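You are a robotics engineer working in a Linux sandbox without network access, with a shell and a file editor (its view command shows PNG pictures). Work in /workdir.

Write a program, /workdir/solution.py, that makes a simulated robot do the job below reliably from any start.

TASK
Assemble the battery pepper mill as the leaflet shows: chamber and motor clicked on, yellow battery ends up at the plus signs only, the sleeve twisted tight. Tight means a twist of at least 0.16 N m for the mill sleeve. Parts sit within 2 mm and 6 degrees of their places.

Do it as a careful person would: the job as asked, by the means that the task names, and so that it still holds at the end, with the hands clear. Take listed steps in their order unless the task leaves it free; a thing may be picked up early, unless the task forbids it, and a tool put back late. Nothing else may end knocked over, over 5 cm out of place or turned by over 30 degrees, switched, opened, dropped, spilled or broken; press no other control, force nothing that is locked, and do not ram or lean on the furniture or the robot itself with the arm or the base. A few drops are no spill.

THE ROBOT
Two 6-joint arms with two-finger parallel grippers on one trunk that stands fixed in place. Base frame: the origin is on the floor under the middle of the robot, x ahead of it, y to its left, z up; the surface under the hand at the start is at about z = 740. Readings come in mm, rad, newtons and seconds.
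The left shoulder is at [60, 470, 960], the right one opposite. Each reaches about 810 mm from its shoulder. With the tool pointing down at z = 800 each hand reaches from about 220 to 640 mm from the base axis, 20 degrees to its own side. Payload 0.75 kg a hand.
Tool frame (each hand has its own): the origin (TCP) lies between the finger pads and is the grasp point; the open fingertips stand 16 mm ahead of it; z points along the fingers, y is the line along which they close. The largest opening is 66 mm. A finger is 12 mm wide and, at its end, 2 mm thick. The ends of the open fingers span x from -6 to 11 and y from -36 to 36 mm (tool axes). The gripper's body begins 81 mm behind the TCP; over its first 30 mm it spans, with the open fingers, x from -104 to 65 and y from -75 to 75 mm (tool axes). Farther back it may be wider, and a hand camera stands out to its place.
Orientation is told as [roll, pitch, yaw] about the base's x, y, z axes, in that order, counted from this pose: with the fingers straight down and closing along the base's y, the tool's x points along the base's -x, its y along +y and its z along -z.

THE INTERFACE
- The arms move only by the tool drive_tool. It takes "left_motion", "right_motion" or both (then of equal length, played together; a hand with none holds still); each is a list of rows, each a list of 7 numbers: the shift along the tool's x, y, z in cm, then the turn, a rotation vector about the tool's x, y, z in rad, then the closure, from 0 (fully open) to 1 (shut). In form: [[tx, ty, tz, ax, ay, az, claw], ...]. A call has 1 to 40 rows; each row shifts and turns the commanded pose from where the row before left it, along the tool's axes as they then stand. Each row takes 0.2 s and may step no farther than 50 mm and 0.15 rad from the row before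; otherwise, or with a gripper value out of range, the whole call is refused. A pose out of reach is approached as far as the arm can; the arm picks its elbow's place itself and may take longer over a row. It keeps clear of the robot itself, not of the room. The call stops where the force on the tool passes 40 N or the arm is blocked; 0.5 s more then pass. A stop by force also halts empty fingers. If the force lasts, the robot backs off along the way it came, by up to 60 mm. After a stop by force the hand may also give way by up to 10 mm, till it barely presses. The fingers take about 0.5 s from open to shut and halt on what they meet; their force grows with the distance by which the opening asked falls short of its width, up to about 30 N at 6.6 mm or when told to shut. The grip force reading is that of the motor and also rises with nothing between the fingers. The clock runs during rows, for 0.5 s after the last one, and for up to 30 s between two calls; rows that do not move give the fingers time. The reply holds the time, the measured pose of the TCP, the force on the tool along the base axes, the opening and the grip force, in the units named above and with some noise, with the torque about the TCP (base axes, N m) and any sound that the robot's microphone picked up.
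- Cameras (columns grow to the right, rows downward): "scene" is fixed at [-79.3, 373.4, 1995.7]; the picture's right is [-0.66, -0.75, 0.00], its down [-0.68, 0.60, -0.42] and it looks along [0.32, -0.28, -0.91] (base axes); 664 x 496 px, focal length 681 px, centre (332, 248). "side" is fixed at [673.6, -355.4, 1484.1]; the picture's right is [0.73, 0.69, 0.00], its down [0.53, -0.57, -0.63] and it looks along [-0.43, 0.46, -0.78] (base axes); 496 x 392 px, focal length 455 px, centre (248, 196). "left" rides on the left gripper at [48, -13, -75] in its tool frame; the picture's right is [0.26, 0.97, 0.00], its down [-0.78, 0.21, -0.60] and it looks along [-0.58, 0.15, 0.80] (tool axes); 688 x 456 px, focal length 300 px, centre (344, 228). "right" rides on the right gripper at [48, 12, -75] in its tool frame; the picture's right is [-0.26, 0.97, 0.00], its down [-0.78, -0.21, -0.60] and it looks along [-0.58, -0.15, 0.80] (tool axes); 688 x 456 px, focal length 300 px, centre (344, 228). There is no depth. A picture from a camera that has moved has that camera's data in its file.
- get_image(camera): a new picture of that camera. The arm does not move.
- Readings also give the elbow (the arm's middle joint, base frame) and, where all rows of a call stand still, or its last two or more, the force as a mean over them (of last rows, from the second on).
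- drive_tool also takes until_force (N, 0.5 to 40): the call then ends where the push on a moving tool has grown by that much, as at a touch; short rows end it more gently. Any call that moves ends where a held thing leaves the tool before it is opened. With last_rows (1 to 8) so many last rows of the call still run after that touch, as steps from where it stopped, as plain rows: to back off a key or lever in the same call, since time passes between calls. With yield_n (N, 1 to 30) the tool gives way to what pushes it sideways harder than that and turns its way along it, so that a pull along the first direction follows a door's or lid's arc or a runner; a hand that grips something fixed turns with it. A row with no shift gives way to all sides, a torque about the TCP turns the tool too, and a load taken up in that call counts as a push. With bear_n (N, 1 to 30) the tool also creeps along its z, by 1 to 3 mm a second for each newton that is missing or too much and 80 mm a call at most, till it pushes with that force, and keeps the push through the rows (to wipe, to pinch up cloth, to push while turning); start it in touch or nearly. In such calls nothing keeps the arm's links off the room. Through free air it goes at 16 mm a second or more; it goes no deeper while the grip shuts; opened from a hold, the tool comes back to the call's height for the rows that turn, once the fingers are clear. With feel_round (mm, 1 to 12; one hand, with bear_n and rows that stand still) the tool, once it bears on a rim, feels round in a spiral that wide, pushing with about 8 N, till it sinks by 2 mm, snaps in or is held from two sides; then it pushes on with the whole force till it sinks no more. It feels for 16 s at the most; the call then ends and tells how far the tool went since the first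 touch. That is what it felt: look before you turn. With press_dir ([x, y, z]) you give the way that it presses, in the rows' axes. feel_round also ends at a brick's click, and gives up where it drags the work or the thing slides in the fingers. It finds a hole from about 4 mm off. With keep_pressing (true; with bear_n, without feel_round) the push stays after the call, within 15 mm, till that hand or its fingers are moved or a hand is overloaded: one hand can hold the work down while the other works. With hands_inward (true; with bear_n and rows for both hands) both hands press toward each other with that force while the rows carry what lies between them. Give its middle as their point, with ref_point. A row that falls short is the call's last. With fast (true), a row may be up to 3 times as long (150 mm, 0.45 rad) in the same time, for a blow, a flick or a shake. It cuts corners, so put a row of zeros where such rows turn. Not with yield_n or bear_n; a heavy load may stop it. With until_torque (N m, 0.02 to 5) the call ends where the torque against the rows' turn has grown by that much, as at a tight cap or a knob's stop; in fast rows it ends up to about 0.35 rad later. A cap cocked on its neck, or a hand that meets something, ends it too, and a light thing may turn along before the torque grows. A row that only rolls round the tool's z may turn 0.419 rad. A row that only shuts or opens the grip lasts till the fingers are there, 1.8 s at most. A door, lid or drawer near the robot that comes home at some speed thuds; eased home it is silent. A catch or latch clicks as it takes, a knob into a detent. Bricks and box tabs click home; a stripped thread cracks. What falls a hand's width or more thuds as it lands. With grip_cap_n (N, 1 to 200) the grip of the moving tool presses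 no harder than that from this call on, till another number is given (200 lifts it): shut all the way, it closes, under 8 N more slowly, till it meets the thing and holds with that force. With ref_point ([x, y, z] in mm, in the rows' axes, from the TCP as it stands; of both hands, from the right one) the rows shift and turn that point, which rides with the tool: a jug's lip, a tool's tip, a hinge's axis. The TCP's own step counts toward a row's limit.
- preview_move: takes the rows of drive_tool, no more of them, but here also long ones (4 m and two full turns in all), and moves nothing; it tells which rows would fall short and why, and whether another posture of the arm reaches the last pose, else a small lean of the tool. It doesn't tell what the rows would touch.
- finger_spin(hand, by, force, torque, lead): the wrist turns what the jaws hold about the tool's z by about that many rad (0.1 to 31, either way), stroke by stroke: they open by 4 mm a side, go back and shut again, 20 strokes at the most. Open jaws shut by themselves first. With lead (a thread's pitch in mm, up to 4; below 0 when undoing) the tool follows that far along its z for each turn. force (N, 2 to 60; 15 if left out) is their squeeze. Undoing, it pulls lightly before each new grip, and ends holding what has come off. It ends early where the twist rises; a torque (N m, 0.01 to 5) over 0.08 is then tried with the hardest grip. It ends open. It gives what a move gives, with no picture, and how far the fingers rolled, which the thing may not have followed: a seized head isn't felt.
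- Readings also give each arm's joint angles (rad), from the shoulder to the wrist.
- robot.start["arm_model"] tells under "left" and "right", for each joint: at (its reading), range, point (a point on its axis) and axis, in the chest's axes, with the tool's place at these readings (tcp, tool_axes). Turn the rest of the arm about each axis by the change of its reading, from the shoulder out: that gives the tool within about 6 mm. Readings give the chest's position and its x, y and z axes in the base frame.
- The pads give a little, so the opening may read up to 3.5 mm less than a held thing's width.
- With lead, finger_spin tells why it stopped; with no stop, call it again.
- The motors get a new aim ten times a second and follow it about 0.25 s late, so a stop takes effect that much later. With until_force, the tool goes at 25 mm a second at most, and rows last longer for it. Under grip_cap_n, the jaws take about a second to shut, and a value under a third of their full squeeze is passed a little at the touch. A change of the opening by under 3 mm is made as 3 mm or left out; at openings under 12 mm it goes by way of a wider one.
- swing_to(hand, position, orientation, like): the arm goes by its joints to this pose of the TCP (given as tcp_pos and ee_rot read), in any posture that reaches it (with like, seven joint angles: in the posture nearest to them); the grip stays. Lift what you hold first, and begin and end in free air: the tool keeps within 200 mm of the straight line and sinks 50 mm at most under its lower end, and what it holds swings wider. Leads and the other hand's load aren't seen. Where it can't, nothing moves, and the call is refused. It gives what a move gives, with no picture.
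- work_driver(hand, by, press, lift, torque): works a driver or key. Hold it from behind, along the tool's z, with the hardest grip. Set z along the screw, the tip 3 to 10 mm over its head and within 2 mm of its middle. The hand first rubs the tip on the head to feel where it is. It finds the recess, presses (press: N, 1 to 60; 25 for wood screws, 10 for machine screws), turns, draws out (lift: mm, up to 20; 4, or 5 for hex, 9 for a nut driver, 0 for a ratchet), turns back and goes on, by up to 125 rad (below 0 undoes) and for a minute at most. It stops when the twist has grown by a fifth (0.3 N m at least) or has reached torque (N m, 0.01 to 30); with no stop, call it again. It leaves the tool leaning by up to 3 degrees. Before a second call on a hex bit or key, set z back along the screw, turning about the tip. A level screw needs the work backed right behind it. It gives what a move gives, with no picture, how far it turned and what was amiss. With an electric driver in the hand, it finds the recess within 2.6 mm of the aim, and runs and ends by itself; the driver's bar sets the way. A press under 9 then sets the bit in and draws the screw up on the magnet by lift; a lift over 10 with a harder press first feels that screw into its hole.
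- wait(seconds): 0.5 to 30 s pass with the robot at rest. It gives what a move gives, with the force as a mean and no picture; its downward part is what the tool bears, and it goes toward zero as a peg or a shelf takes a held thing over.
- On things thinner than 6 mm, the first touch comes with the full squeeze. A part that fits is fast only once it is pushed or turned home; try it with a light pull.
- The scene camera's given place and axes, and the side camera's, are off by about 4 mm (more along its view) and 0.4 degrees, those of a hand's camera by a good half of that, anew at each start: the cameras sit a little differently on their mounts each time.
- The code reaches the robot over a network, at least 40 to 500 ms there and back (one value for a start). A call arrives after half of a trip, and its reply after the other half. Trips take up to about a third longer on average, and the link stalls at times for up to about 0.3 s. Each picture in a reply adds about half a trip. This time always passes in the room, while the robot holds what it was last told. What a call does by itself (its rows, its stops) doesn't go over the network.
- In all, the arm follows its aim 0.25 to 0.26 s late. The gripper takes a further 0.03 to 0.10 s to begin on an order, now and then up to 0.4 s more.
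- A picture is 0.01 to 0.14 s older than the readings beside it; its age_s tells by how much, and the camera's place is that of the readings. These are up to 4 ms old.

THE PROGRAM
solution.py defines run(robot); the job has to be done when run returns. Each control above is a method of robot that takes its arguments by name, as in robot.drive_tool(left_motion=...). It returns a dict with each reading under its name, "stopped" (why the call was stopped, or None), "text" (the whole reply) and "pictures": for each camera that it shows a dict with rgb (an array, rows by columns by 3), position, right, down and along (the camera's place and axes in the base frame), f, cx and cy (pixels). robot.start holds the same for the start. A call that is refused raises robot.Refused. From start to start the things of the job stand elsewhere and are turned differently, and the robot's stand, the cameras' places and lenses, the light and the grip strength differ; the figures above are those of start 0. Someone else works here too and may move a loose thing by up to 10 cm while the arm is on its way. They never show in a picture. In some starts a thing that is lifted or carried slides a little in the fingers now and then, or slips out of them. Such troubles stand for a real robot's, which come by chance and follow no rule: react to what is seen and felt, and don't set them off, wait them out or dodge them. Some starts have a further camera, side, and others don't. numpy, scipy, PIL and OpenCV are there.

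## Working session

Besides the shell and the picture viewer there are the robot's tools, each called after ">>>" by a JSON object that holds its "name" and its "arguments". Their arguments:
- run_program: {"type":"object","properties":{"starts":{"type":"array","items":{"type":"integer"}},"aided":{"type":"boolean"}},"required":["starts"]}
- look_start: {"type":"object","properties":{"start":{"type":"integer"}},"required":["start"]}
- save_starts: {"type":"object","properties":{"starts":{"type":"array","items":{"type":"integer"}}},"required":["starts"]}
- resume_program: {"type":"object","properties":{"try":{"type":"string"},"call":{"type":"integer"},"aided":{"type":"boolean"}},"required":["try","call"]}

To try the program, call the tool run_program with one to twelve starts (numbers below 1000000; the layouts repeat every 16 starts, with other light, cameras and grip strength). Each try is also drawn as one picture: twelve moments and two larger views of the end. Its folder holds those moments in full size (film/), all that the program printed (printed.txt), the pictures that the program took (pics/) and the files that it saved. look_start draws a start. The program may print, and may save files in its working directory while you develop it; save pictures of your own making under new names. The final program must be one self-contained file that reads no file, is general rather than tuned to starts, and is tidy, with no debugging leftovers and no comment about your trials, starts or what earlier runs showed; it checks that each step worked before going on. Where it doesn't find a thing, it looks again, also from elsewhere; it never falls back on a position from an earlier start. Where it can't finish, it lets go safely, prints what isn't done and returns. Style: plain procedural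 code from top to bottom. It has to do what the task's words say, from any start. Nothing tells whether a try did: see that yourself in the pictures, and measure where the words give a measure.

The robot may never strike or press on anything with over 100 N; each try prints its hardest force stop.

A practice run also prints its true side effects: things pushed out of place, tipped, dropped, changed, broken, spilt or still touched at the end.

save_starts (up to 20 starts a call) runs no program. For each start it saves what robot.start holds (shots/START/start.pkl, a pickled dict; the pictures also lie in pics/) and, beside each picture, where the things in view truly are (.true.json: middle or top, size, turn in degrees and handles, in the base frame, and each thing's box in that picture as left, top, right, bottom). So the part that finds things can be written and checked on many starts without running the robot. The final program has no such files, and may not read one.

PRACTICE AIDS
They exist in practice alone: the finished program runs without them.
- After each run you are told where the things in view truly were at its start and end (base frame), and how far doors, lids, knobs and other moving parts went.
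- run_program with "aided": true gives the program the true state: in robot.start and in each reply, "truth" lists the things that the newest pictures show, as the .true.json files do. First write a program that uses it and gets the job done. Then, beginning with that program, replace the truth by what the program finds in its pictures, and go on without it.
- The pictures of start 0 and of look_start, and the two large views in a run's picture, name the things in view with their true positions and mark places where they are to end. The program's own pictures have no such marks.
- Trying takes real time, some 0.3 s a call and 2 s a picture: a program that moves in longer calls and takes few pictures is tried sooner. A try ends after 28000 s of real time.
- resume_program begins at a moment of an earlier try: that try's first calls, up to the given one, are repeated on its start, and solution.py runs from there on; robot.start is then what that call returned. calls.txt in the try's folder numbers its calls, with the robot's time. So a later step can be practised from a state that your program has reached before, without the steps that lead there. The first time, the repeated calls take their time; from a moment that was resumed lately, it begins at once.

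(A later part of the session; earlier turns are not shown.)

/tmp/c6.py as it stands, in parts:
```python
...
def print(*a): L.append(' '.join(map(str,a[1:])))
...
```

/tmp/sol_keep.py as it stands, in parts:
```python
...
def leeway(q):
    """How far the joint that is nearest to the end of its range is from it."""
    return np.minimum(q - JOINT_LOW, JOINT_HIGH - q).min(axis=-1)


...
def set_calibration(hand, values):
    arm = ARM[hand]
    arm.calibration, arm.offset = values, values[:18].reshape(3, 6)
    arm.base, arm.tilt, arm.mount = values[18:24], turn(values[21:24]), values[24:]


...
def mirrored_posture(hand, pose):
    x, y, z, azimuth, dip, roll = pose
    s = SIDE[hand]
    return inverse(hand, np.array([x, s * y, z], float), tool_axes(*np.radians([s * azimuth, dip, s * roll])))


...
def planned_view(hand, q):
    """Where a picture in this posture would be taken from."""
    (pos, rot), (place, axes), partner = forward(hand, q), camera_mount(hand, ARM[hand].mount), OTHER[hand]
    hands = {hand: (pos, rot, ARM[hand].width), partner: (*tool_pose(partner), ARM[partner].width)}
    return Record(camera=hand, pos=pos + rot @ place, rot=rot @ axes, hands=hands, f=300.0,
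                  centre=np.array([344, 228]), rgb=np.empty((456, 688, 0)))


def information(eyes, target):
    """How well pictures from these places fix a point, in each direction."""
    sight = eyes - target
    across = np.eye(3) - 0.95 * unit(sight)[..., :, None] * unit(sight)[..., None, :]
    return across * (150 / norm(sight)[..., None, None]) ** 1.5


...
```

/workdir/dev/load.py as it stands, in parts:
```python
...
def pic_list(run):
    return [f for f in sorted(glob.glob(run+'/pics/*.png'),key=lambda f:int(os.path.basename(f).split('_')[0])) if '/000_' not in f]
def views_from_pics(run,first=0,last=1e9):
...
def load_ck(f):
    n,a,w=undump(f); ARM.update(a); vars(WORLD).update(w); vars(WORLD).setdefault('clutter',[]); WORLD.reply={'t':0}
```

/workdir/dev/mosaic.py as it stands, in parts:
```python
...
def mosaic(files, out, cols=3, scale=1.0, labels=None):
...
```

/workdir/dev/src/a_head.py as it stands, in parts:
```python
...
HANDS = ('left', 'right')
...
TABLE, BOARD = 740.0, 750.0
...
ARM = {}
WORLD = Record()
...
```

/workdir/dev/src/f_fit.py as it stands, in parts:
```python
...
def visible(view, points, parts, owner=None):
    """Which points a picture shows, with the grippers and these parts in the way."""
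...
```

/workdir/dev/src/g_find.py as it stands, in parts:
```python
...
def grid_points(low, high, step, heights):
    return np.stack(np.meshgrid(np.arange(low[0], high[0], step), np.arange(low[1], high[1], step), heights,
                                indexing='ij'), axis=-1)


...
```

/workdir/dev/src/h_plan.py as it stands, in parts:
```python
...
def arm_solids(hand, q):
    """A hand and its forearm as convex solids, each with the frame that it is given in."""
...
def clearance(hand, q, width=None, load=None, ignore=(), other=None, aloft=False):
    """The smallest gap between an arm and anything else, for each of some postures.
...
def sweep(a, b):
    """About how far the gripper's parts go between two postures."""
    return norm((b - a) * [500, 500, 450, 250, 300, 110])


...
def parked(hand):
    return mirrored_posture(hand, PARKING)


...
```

```bash
cd /workdir && cat dev/src/d_cam.py; sed -n 12,60p dev/src/e_cal.py; grep -n 'def mirrored_posture' -A12 dev/src/*.py
```

```text
# ---------------------------------------------------------------- cameras

def camera_mount(hand, error=np.zeros(6)):
    """Place and axes of a hand's camera in its tool frame, with the mounting error applied."""
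    s = SIDE[hand]
    along = unit(np.array([-0.5769, 0.1527 * s, 0.8024]))
    right = unit(np.cross([0.0, 0.0, s], along) * -s)
    axes = np.stack([right, np.cross(along, right), along], axis=1)
    return np.array([47.65, -12.7 * s, -75.05]) + error[:3], turn(error[3:]) @ axes


def place_view(view):
    """Works out where a picture was taken from, and where both hands were, with the present calibration."""
    hand, arm = view.camera, ARM[view.camera]
    bias = np.median(arm.biases, axis=0)
    place, axes = camera_mount(hand)
    rot = turn(-bias[3:]) @ view.given_rot @ axes.T
    view.reads[hand] = posture_near(hand, view.given_pos - bias[:3] - rot @ place, rot, view.reads[hand], True)
    view.hands = {h: (*forward(h, q + joint_error(h, q)), view.widths[h]) for h, q in view.reads.items()}
    place, axes = camera_mount(hand, arm.mount)
    pos, rot = view.hands[hand][:2]
    view.pos, view.rot = pos + rot @ place, rot @ axes


def look(hand):
    """A new picture from a hand's camera."""
    picture, arm = WORLD.robot.get_image(camera=hand)['pictures'][hand], ARM[hand]
    view = Record(camera=hand, rgb=np.asarray(picture['rgb'], np.uint8), f=picture['f'], layers={},
                  centre=np.array([picture['cx'], picture['cy']]) - 0.5, given_pos=np.array(picture['position']),
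                  given_rot=turn(turn_vector(np.array([picture['right'], picture['down'], picture['along']]).T)),
                  reads={h: ARM[h].read for h in HANDS}, widths={h: ARM[h].width for h in HANDS})
    place, axes = camera_mount(hand)
    arm.biases.append(np.r_[view.given_pos - arm.read_pos - arm.read_rot @ place,
                            turn_vector(view.given_rot @ (arm.read_rot @ axes).T)])
    place_view(view)
    return view


def project(view, points):
    """Pixel positions and depths of points."""
    local = (points - view.pos) @ view.rot
    depth = local[..., 2]
    return local[..., :2] / np.maximum(depth, 1.0)[..., None] * view.f + view.centre, depth


def pixel_slopes(view, pixels, depth):
    """How the pixel positions of some points change as the points move."""
    slopes = np.dstack([np.broadcast_to(view.f * np.eye(2), (len(depth), 2, 2)), view.centre - pixels])
    return slopes / np.maximum(depth, 20)[:, None, None] @ view.rot.T


def rays(view, pixels):
    pixels = np.asarray(pixels, float)
    return unit(np.concatenate([(pixels - view.centre) / view.f, np.ones(pixels.shape[:-1] + (1,))],
                               axis=-1) @ view.rot.T)


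def in_picture(view, pixels, depth):
    return (depth > 25) & np.all((pixels > 3) & (pixels < np.array(view.rgb.shape[1::-1]) - 4), axis=-1)


def sample(image, pixels):
    pixels = pixels.astype(np.float32)
    return cv2.remap(image, pixels[..., 0], pixels[..., 1], cv2.INTER_LINEAR,
                     borderMode=cv2.BORDER_REPLICATE).astype(np.float32)


# ---------------------------------------------------------------- colours

def ramp(value, zero, one):
    return np.clip((value - zero) / (one - zero), 0, 1)


def balance_white(views, points):
    """Takes each camera's white from the paper around the printed points that it sees."""
    for hand in HANDS:
        colours = []
        for view in (v for v in views if v.camera == hand):
            pixels, depth = project(view, points + [0, 6, 0])
            pixels = pixels[in_picture(view, pixels, depth)].astype(int)
            colours.append(view.rgb[pixels[:, 1], pixels[:, 0]])
        colours = np.concatenate(colours)
        ARM[hand].white = np.median(colours[colours.min(axis=1) >= np.percentile(colours.min(axis=1), 70)], axis=0)


def layers(view):
    """A picture's tones, for finding edges, and how like each colour its pixels are (0 to 255)."""
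    if not view.layers:
        image = cv2.GaussianBlur(view.rgb, (0, 0), 0.7) / ARM[view.camera].white.astype(np.float32)
        red, green, blue = cv2.split(np.log(image + 0.06))
        warm, sunny, light = red - green, green - blue, image.max(axis=2)
        grey = ramp(np.abs(warm), 0.2, 0.12) * ramp(np.abs(sunny), 0.21, 0.13)
        tone, cool = (0.8 * image) ** 0.7, cv2.GaussianBlur(blue - red, (0, 0), 1)
        slope = np.hypot(*(cv2.Sobel(tone, -1, *order) for order in ((1, 0), (0, 1)))).max(axis=2)
        busy = ramp(cv2.GaussianBlur(cv2.dilate(slope, np.ones((3, 3))), (0, 0), 1.5), 0.1, 0.35)
        fine = ramp(cv2.morphologyEx(cool, cv2.MORPH_TOPHAT, np.ones((31, 31))), 0.07, 0.2)
        maps = dict(red=ramp(warm - sunny, 0.2, 0.45), green=ramp(warm, -0.12, -0.3),
                    yellow=ramp(sunny - np.abs(warm), 0.45, 0.7), pale=grey * ramp(light, 0.2, 0.35),
                    dark=grey * ramp(light, 0.7, 0.5),
                    board=ramp(warm, 0.17, 0.12) * ramp(sunny, 0.12, 0.2) * ramp(light, 0.4, 0.55),
                    steel=fine * busy * ramp(np.abs(cool), 0.45, 0.25), busy=busy, tone=tone)
        view.layers = {name: (255 * m.clip(0, 1)).astype(np.uint8) for name, m in maps.items()}
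    return view.layers


def colour_map(view, colours):
    return np.maximum.reduce([layers(view)[name] for name in colours])


                             + [1, 1, 1, 0.005, 0.005, 0.0001] + [3, 2, 3, 0.003, 0.003, 0.003], 2)


def mirrored_posture(hand, pose):
    x, y, z, azimuth, dip, roll = pose
    s = SIDE[hand]
    return inverse(hand, np.array([x, s * y, z], float), tool_axes(*np.radians([s * azimuth, dip, s * roll])))


def features(view):
    grey = cv2.cvtColor(view.rgb, cv2.COLOR_RGB2GRAY)
    grey = np.clip(grey * (150.0 / max(np.percentile(grey, 70), 30)), 0, 255).astype(np.uint8)
    free = cv2.erode(1 - covered_pixels(view), np.ones((11, 11), np.uint8))
    spots, descriptors = cv2.SIFT_create(1500, contrastThreshold=0.012, enable_precise_upscale=True
                                         ).detectAndCompute(grey, free)
    if descriptors is None:
        return np.zeros((0, 2)), np.zeros((0, 128), np.float32)
    return np.array([s.pt for s in spots]), np.sqrt(descriptors / descriptors.sum(axis=1, keepdims=True))


def match_features(a, b, slack):
    """Index pairs of like features whose rays meet, within slack rad, over the table."""
    if min(len(a.spots), len(b.spots)) < 10 or norm(a.pos - b.pos) < 25:
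        return []
    ray_a, ray_b = rays(a, a.spots), rays(b, b.spots)
    across = unit(np.cross(unit(b.pos - a.pos), ray_a))
    distance = 2 - 2 * a.descriptors @ b.descriptors.T + 9.0 * (np.abs(across @ ray_b.T) > 2 * slack + 0.03)
    best = distance.argmin(axis=1)
    first, second = np.partition(distance, 1, axis=1)[:, :2].T
    index = np.flatnonzero((first < 0.6 * second) & (first < 0.3)
                           & (distance.argmin(axis=0)[best] == np.arange(len(best))))
    index = index[np.abs((across[index] * ray_b[best[index]]).sum(axis=1)) < slack]
    if slack > 0.02:
        if len(index) < 12:
            return []
        inliers = cv2.findEssentialMat((a.spots[index] - a.centre) / a.f, (b.spots[best[index]] - b.centre) / b.f,
                                       np.eye(3), cv2.RANSAC, 0.999, 0.8 / a.f)[1]
        index = index[inliers.ravel() > 0] if inliers is not None and inliers.sum() >= 10 else []
    return [(i, best[i]) for i in index]


def meeting_point(origins, directions):
    """The point nearest to some rays, and how well they fix it (0 for parallel rays)."""
    across = np.eye(3) - directions[:, :, None] * directions[:, None, :]
    total = across.sum(axis=0)
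    return (np.linalg.solve(total + 1e-9 * np.eye(3), np.einsum('nij,nj->i', across, origins)),
            np.linalg.eigvalsh(total)[0])


dev/src/e_cal.py:15:def mirrored_posture(hand, pose):
dev/src/e_cal.py-16-    x, y, z, azimuth, dip, roll = pose
dev/src/e_cal.py-17-    s = SIDE[hand]
dev/src/e_cal.py-18-    return inverse(hand, np.array([x, s * y, z], float), tool_axes(*np.radians([s * azimuth, dip, s * roll])))
dev/src/e_cal.py-19-
dev/src/e_cal.py-20-
dev/src/e_cal.py-21-def features(view):
dev/src/e_cal.py-22-    grey = cv2.cvtColor(view.rgb, cv2.COLOR_RGB2GRAY)
dev/src/e_cal.py-23-    grey = np.clip(grey * (150.0 / max(np.percentile(grey, 70), 30)), 0, 255).astype(np.uint8)
dev/src/e_cal.py-24-    free = cv2.erode(1 - covered_pixels(view), np.ones((11, 11), np.uint8))
dev/src/e_cal.py-25-    spots, descriptors = cv2.SIFT_create(1500, contrastThreshold=0.012, enable_precise_upscale=True
dev/src/e_cal.py-26-                                         ).detectAndCompute(grey, free)
dev/src/e_cal.py-27-    if descriptors is None:
```

View /workdir/runs/047_start267/film/11_2715s.png

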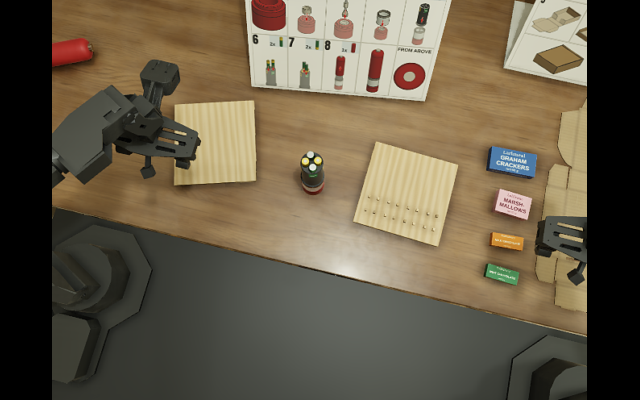

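```bash
cd /workdir && cat dev/mosaic.py; ls start0/pics; python3 - <<'EOF'
import glob,cv2,numpy as np,sys
sys.path.insert(0,'dev')
fs=[f'runs/047_start267/pics/{n}_left.png' for n in (1406,1409,1412,1415,1418,1421,1424,1427,1430,1433,1436,1439)]
ims=[cv2.resize(cv2.imread(f),(458,304)) for f in fs]
cv2.imwrite('/tmp/m.png',np.vstack([np.hstack(ims[i:i+3]) for i in range(0,12,3)]))
EOF
```

```text
import sys, cv2, numpy as np
def mosaic(files, out, cols=3, scale=1.0, labels=None):
    ims=[cv2.imread(f) if isinstance(f,str) else f for f in files]
    h=max(i.shape[0] for i in ims); w=max(i.shape[1] for i in ims)
    rows=(len(ims)+cols-1)//cols
    M=np.zeros((rows*h,cols*w,3),np.uint8)
    for k,i in enumerate(ims):
        i=i.copy()
        lab=labels[k] if labels else (files[k][-32:] if isinstance(files[k],str) else str(k))
        cv2.putText(i,lab,(3,14),cv2.FONT_HERSHEY_SIMPLEX,0.45,(0,255,255),1)
        M[(k//cols)*h:(k//cols)*h+i.shape[0],(k%cols)*w:(k%cols)*w+i.shape[1]]=i
    if scale!=1: M=cv2.resize(M,None,fx=scale,fy=scale,interpolation=cv2.INTER_AREA if scale<1 else cv2.INTER_CUBIC)
    cv2.imwrite(out,M)
if __name__=='__main__':
    mosaic(sys.argv[4:],sys.argv[1],int(sys.argv[2]),float(sys.argv[3]))
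000_left.json
000_left.png
000_right.json
000_right.png
000_scene.json
000_scene.png
000_side.json
000_side.png
```

View /tmp/m.png

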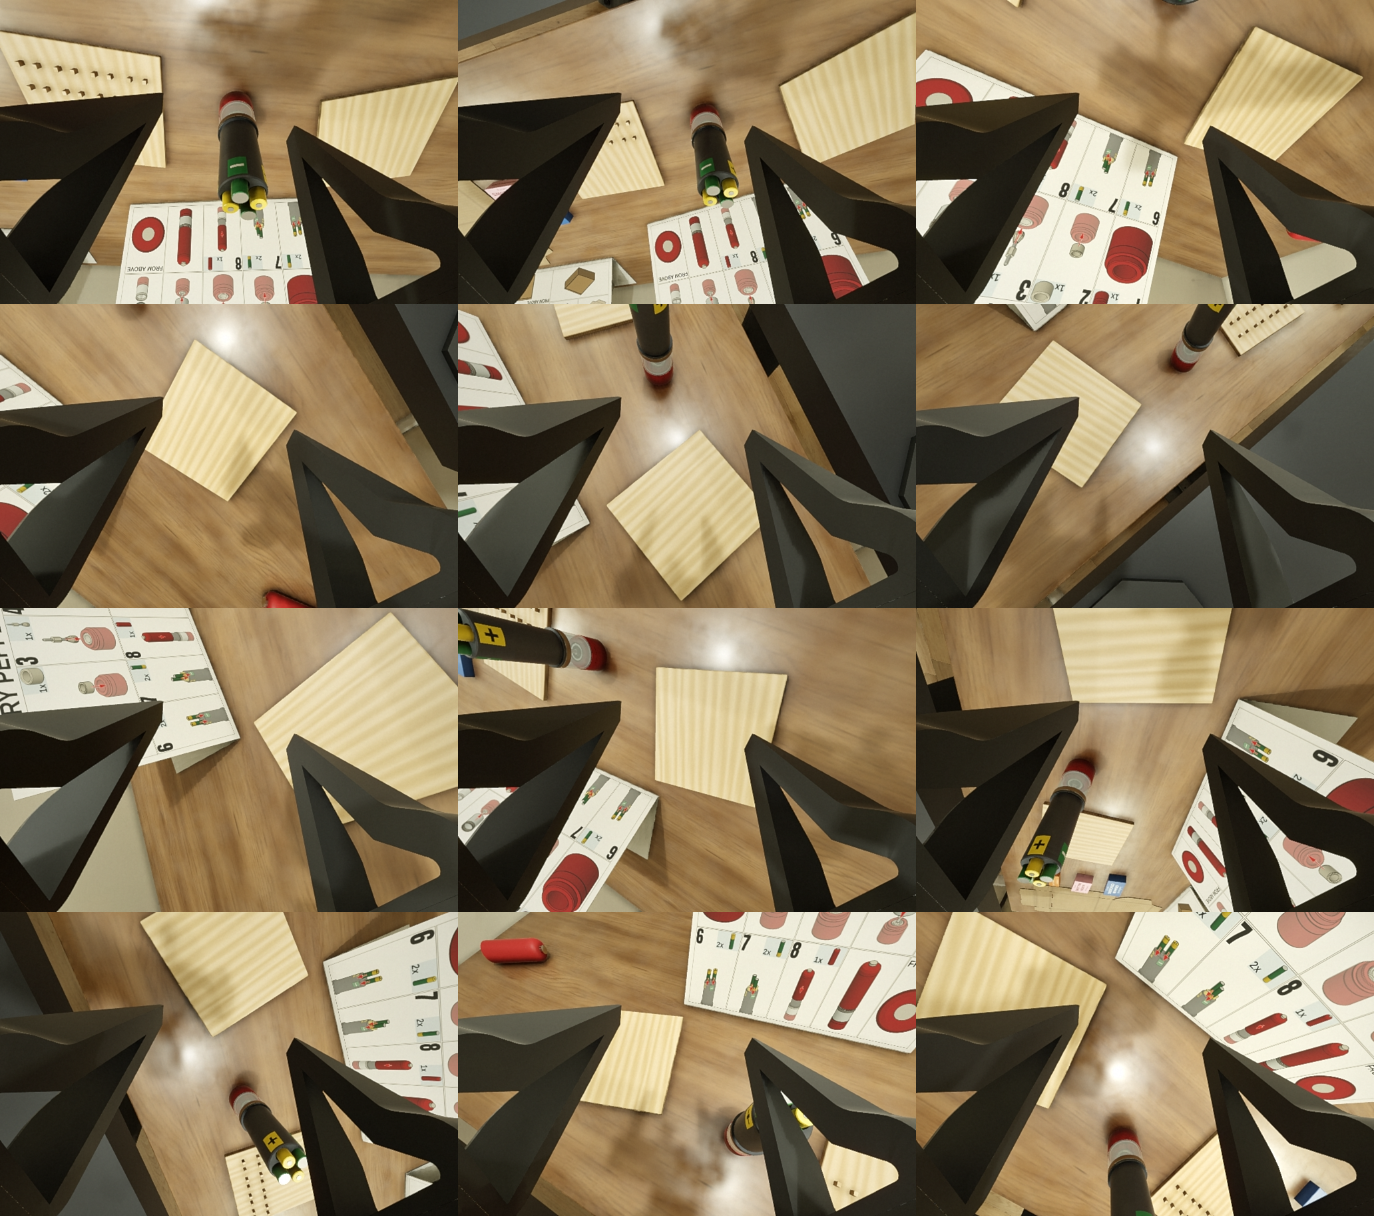

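```bash
cd /workdir && cat > /tmp/top.py <<'EOF'
import glob,cv2,numpy as np,json,sys
run=sys.argv[1]; lo,hi=int(sys.argv[2]),int(sys.argv[3])
xs=np.arange(1100,0,-2.); ys=np.arange(1300,-1300,-2.)
X,Y=np.meshgrid(xs,ys,indexing='ij'); P=np.stack([X,Y,0*X+740],-1)
L=[]
for f in glob.glob(run+'/pics/*.png'):
    n=int(f.split('/')[-1].split('_')[0])
    if not lo<=n<=hi: continue
    d=json.load(open(f[:-4]+'.json')); R=np.array([d['right'],d['down'],d['along']]).T
    l=(P-d['position'])@R; uv=(l[...,:2]/np.maximum(l[...,2:],1)*d['f']+[d['cx'],d['cy']]).astype(np.float32)
    im=cv2.imread(f); w=cv2.remap(im,uv[...,0],uv[...,1],cv2.INTER_LINEAR).astype(np.float32)
    ok=(l[...,2]>30)&(uv[...,0]>2)&(uv[...,0]<im.shape[1]-3)&(uv[...,1]>2)&(uv[...,1]<im.shape[0]-3)&(w.max(-1)>75)
    w[~ok]=np.nan; L.append(w.astype(np.float16))
import warnings; warnings.simplefilter('ignore')
M=np.nan_to_num(np.nanmedian(np.array(L,np.float32),0)).astype(np.uint8)
for x in range(0,1100,200): cv2.line(M,(0,(1100-x)//2),(1300,(1100-x)//2),(255,0,0),1); cv2.putText(M,str(x),(2,(1100-x)//2-2),0,.4,(0,255,255))
for y in range(-1200,1300,200): cv2.line(M,((1300-y)//2,0),((1300-y)//2,550),(255,0,0),1); cv2.putText(M,str(y),((1300-y)//2,12),0,.4,(0,255,255))
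cv2.imwrite(sys.argv[4],M)
EOF
python3 /tmp/top.py runs/047_start267 1400 1800 /tmp/a.png; python3 /tmp/top.py runs/047_start263 1 100 /tmp/b.png; python3 -c "
import cv2,numpy as np
cv2.imwrite('/tmp/m.png',np.vstack([cv2.imread('/tmp/a.png'),cv2.imread('/tmp/b.png')]))"
```

```text
bash: 16915 Killed                     python3 /tmp/top.py runs/047_start267 1400 1800 /tmp/a.png
[ WARN:0@0.006] global loadsave.cpp:275 findDecoder imread_('/tmp/a.png'): can't open/read file: check file path/integrity
Traceback (most recent call last):
  File "<string>", line 3, in <module>
    cv2.imwrite('/tmp/m.png',np.vstack([cv2.imread('/tmp/a.png'),cv2.imread('/tmp/b.png')]))
                             ~~~~~~~~~^^^^^^^^^^^^^^^^^^^^^^^^^^^^^^^^^^^^^^^^^^^^^^^^^^^^^
ValueError: all the input arrays must have same number of dimensions, but the array at index 0 has 2 dimension(s) and the array at index 1 has 3 dimension(s)
```

View /tmp/m.png

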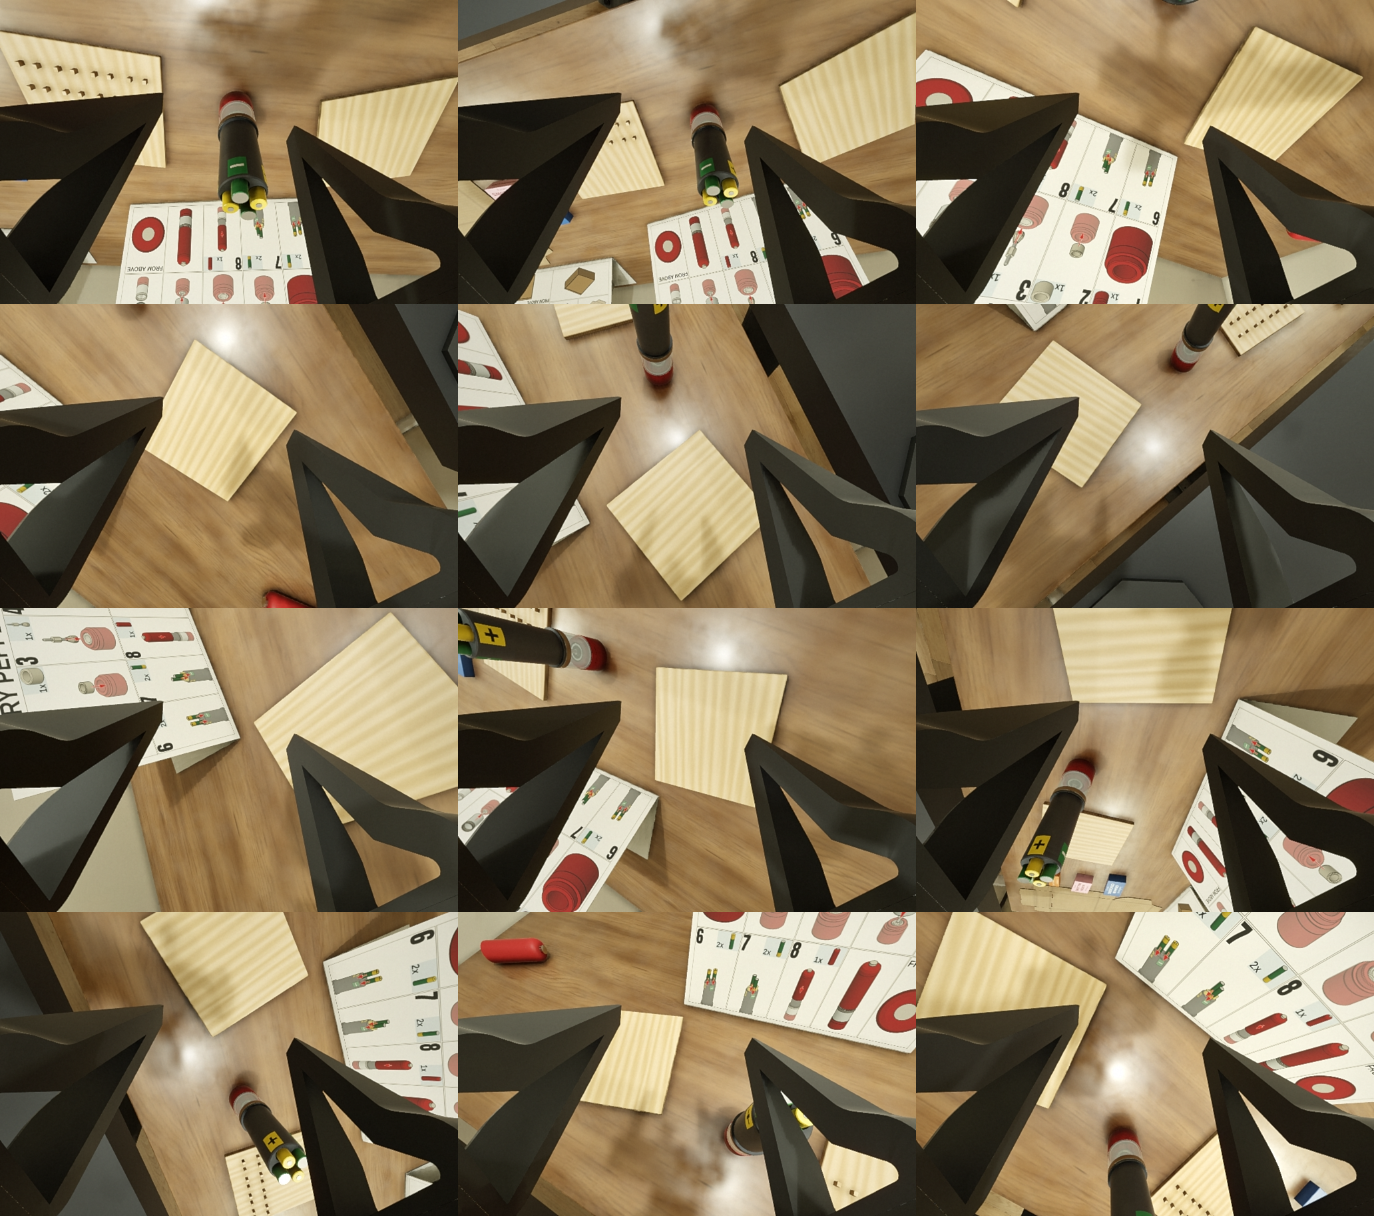

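```bash
cd /workdir && sed -i 's/-2\.)/-4.)/g; s/^for x in range/M=cv2.resize(M,None,fx=2,fy=2)\nfor x in range/' /tmp/top.py && python3 /tmp/top.py runs/047_start267 1400 1660 /tmp/a.png; python3 /tmp/top.py runs/047_start263 0 100 /tmp/b.png; python3 -c "
import cv2,numpy as np
cv2.imwrite('/tmp/m2.png',np.vstack([cv2.imread('/tmp/a.png'),cv2.imread('/tmp/b.png')]))"
```

```text
(no output)
```

View /tmp/m2.png

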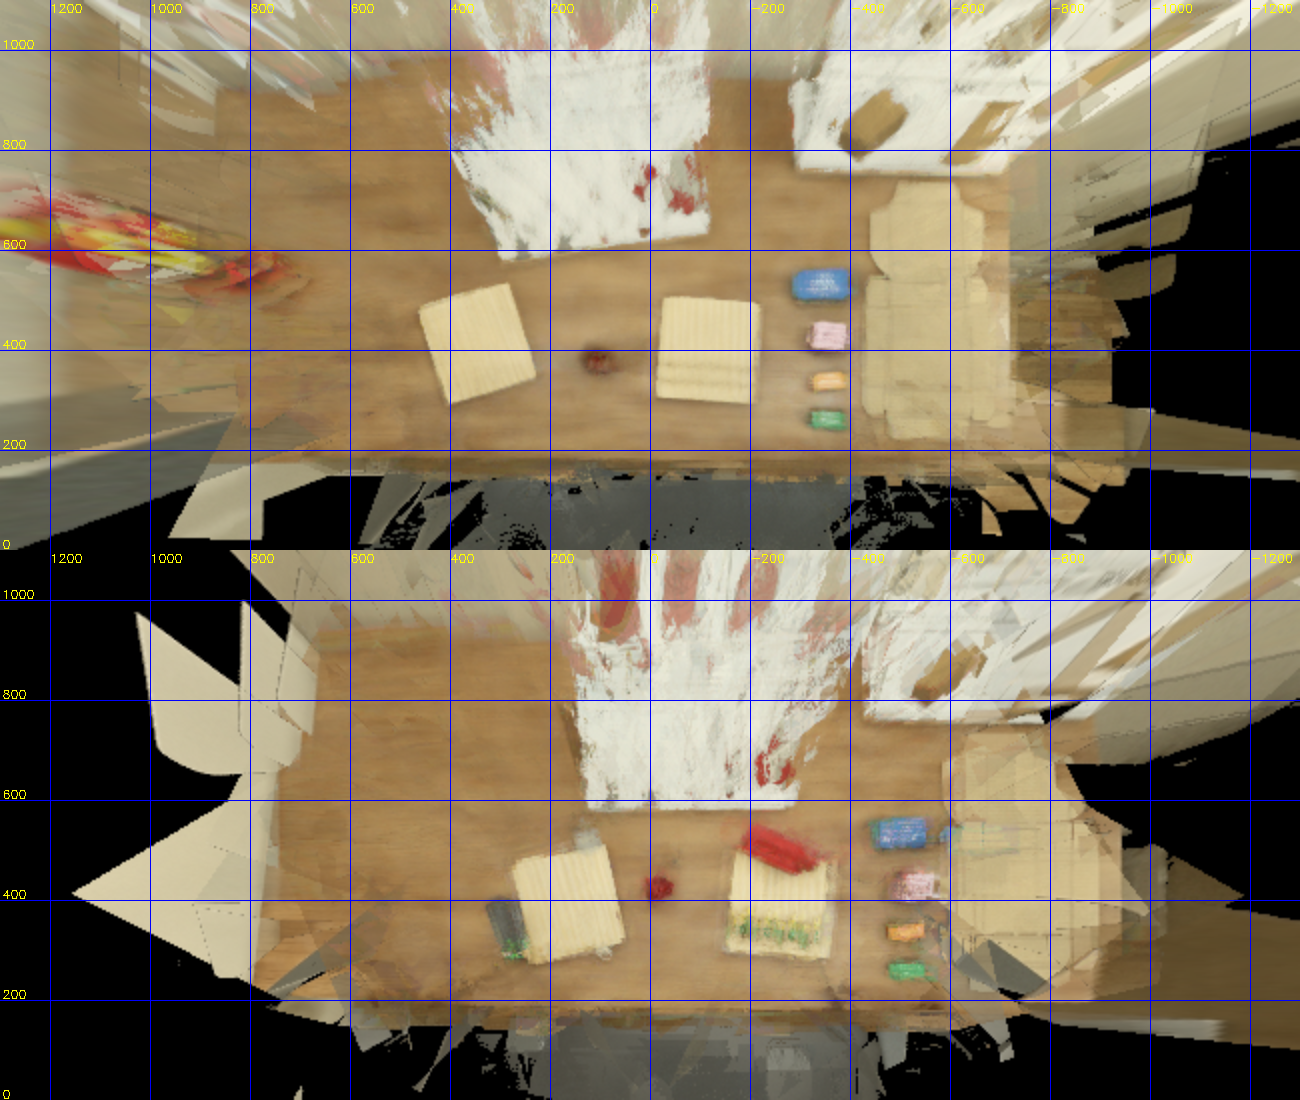

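```bash
cd /workdir && python3 - <<'EOF'
import glob,json,numpy as np,cv2,sys
sys.path.insert(0,'dev')
from mosaic import mosaic
out=[]
for f in glob.glob('shots/*/pics/*.json')+glob.glob('runs/047*/pics/*.json'):
    if 'true' in f: continue
    d=json.load(open(f))
    R=np.array([d['right'],d['down'],d['along']]).T
    P=np.array([[x,y,740] for x in (300,500,700) for y in (700,850,1000)])
    l=(P-d['position'])@R; uv=l[:,:2]/np.maximum(l[:,2:],1)*d['f']+[d['cx'],d['cy']]
    ok=(l[:,2]>50)&(uv>0).all(1)&(uv[:,0]<2*d['cx'])&(uv[:,1]<2*d['cy']*(1 if 'scene' in f or 'side' in f else .6))
    out.append((ok.sum(),f))
out.sort(reverse=True)
seen=set(); fs=[]
for n,f in out:
    k=f.split('/')[1]
    if k not in seen: seen.add(k); fs.append(f[:-5]+'.png'); print(n,f)
    if len(fs)==6: break
mosaic(fs,'/tmp/m3.png',3,0.66)
EOF
```

```text
9 shots/9/pics/000_side.json
9 shots/8/pics/000_side.json
9 shots/5/pics/000_side.json
9 shots/20/pics/000_side.json
9 shots/2/pics/000_side.json
9 shots/12/pics/000_side.json
```

View /tmp/m3.png

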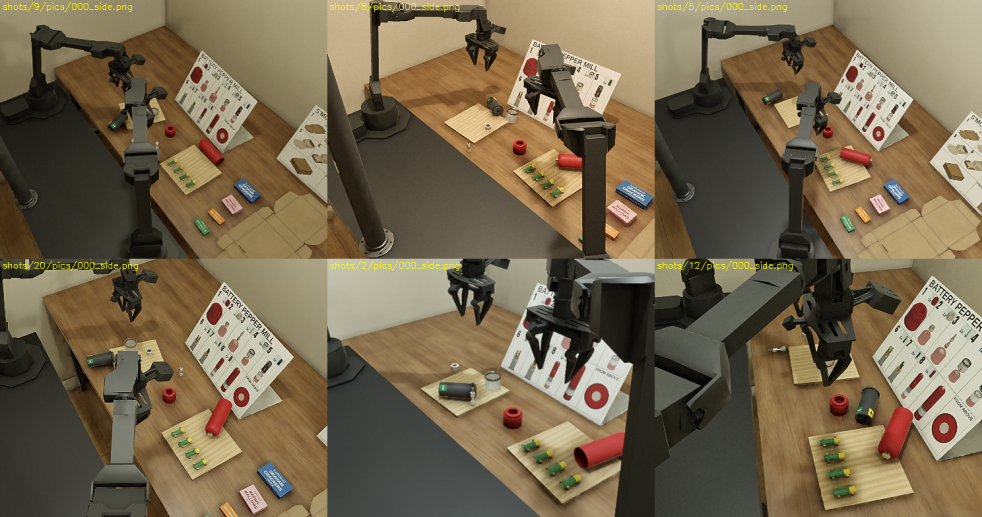

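```bash
cd /workdir && python3 - <<'EOF'
import glob,json,numpy as np,cv2,sys
sys.path.insert(0,'dev')
from mosaic import mosaic
xs=np.arange(1100,0,-4.); ys=np.arange(1200,200,-4.)
X,Y=np.meshgrid(xs,ys,indexing='ij'); P=np.stack([X,Y,0*X+740],-1)
best={}
for f in glob.glob('shots/*/pics/000_s*.json')+glob.glob('runs/04*/pics/000_s*.json'):
    if 'true' in f: continue
    s=int(f.split('/')[1].split('start')[-1]); d=json.load(open(f)); R=np.array([d['right'],d['down'],d['along']]).T
    l=(P-d['position'])@R; uv=(l[...,:2]/np.maximum(l[...,2:],1)*d['f']+[d['cx'],d['cy']]).astype(np.float32)
    ok=(l[...,2]>50)&(uv>0).all(-1)&(uv[...,0]<2*d['cx'])&(uv[...,1]<2*d['cy'])
    if ok.mean()>best.get(s%16,(0,))[0]: best[s%16]=(ok.mean(),f,uv,s)
ims=[];labs=[]
for k in sorted(best):
    _,f,uv,s=best[k]; M=cv2.remap(cv2.imread(f[:-5]+'.png'),uv[...,0],uv[...,1],cv2.INTER_LINEAR)
    for y in (600,800,1000): cv2.line(M,((1200-y)//4,0),((1200-y)//4,300),(255,0,0),1)
    for x in (200,800): cv2.line(M,(0,(1100-x)//4),(300,(1100-x)//4),(255,0,0),1)
    ims.append(M); labs.append('L%d %d'%(k,s))
mosaic(ims,'/tmp/m4.png',6,1.0,labs)
EOF
```

```text
(no output)
```

View /tmp/m4.png

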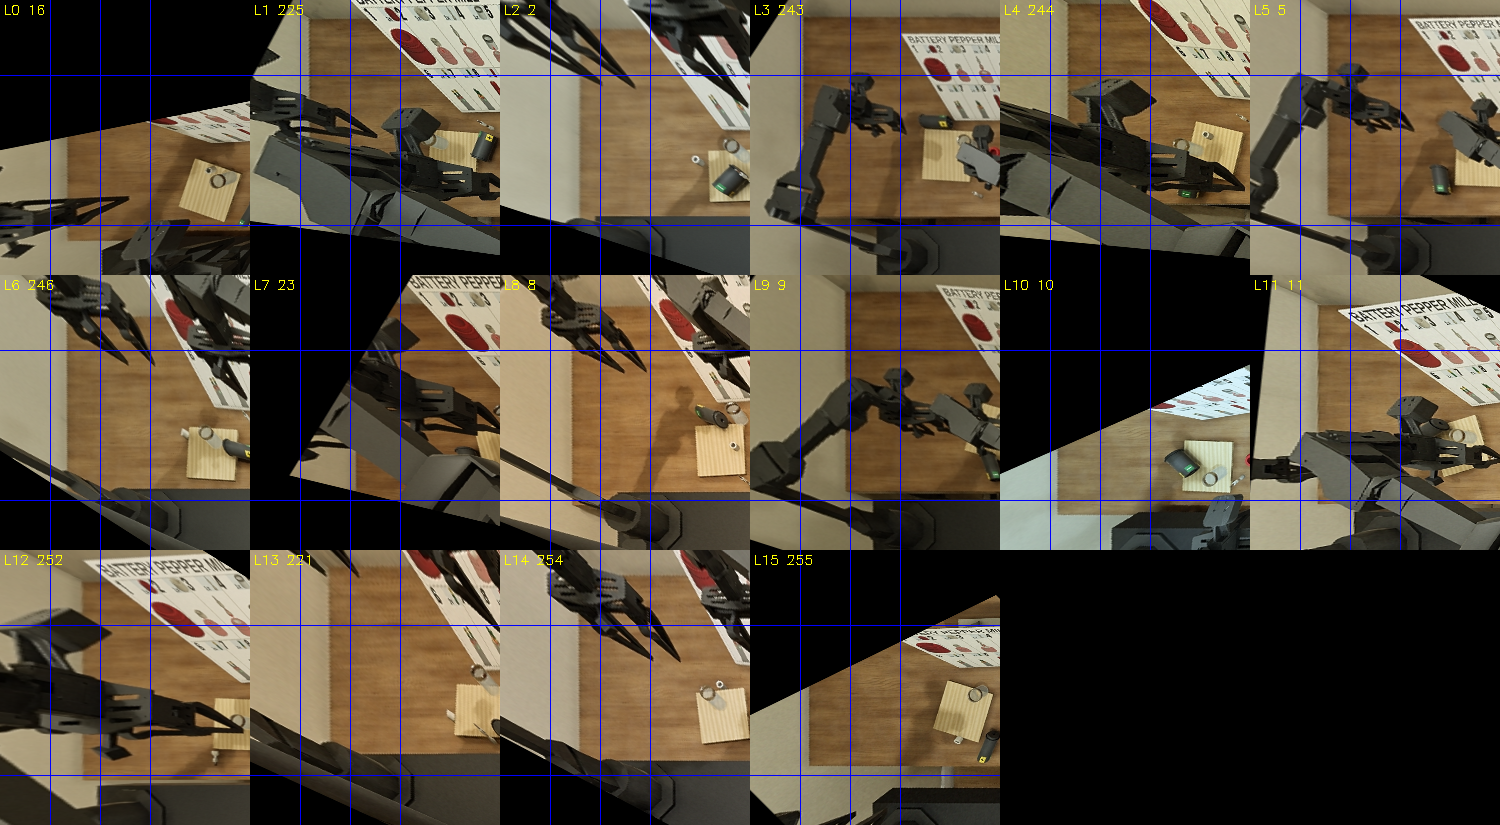

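```bash
cd /workdir; ls runs/045_start259/*.pkl | head -3; cat > /tmp/fl.py <<'EOF'
exec(open('dev/load.py').read())
load_ck('runs/045_start259/ck_1.pkl')
for h in HANDS: set_calibration(h,np.zeros(30)); ARM[h].width=66.
WORLD.parts=[]; WORLD.stands=[]; WORLD.clutter=[]; WORLD.posts=[]
G=grid_points((220,570),(760,930),45.,[TABLE+15]).reshape(-1,3)
C=[]
for pose in itertools.product((260,340,420,500),(480,540,600),(970,1020),(0,30,60,90,120,150,-30,-60),(30,45,60,75,90),(0,180,90,-90,135,-135)):
    if pose[4]==90 and pose[3]!=0: continue
    q=mirrored_posture('left',pose)
    if not leeway(q)>0.25 or q[2]<0.8: continue
    S=arm_solids('left',q); P=np.concatenate([p+s.corners@r.T for s,p,r in S[:-2]])
    if P[:,1].max()>670 or P[:,0].max()>560 or P[:,2].min()<945 or clearance('left',q)[0]<50: continue
    v=planned_view('left',q); C.append((pose,q,visible(v,G,[])[:,None,None]*information(v.pos,G)))
print(len(C))
K=np.tile(0.03*np.eye(3),(len(G),1,1)); ch=[]
for k in range(7):
    i=np.argmax([np.log(np.linalg.det(K+c[2])).mean()-sweep(c[1],parked('left'))/4000 for c in C]); K=K+C[i][2]; ch.append(C[i])
    print(C[i][0],C[i][1],(C[i][2][:,0,0]>0).mean().round(2),np.log(np.linalg.det(K)).mean().round(2))
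print(sum(c[2][:,0,0]>0 for c in ch).reshape(12,-1))
best=min(itertools.permutations(ch),key=lambda p:sum(sweep(a,b) for a,b in zip([parked('left')]+[c[1] for c in p],[c[1] for c in p]+[parked('left')])))
print([c[0] for c in best])
EOF
time python3 /tmp/fl.py
```

```text
runs/045_start259/ck_1.pkl
runs/045_start259/ck_10.pkl
runs/045_start259/ck_11.pkl
1471
(420, 540, 1020, 60, 30, -135) [ 0.28 -0.12  2.2  -1.19  1.14 -2.  ] 0.97 -6.37
(260, 600, 970, 90, 75, 90) [-0.37 -0.43  2.32 -0.27  1.16 -0.28] 0.93 -4.55
(500, 600, 1020, 60, 30, -135) [ 0.06  0.09  1.95 -1.23  0.96 -2.13] 0.89 -3.46
(420, 480, 970, 60, 60, 0) [ 0.24 -0.05  2.03 -0.58  1.08  1.55] 0.88 -2.74
(260, 600, 970, 90, 75, 90) [-0.37 -0.43  2.32 -0.27  1.16 -0.28] 0.93 -2.1
(500, 600, 1020, 60, 45, -135) [-0.02  0.08  1.8  -0.82  0.97 -2.51] 0.86 -1.57
(340, 480, 970, 120, 75, 90) [ 0.11 -0.11  2.03 -0.21  1.39  0.69] 0.9 -1.19
[[3 6 7 7 7 7 6 6]
 [5 6 7 7 7 7 7 6]
 [6 7 7 7 6 6 6 4]
 [5 7 7 7 6 6 5 4]
 [5 7 7 7 7 7 4 2]
 [6 7 7 7 7 7 7 4]
 [4 6 7 7 7 7 7 5]
 [5 5 7 7 7 7 7 7]
 [6 6 6 7 7 7 7 7]
 [7 7 7 7 7 7 7 7]
 [7 7 6 6 7 7 7 7]
 [6 7 6 6 6 6 6 6]]
[(420, 480, 970, 60, 60, 0), (340, 480, 970, 120, 75, 90), (260, 600, 970, 90, 75, 90), (260, 600, 970, 90, 75, 90), (500, 600, 1020, 60, 45, -135), (500, 600, 1020, 60, 30, -135), (420, 540, 1020, 60, 30, -135)]
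real	0m5.268s
user	0m4.909s
sys	0m0.201s
```

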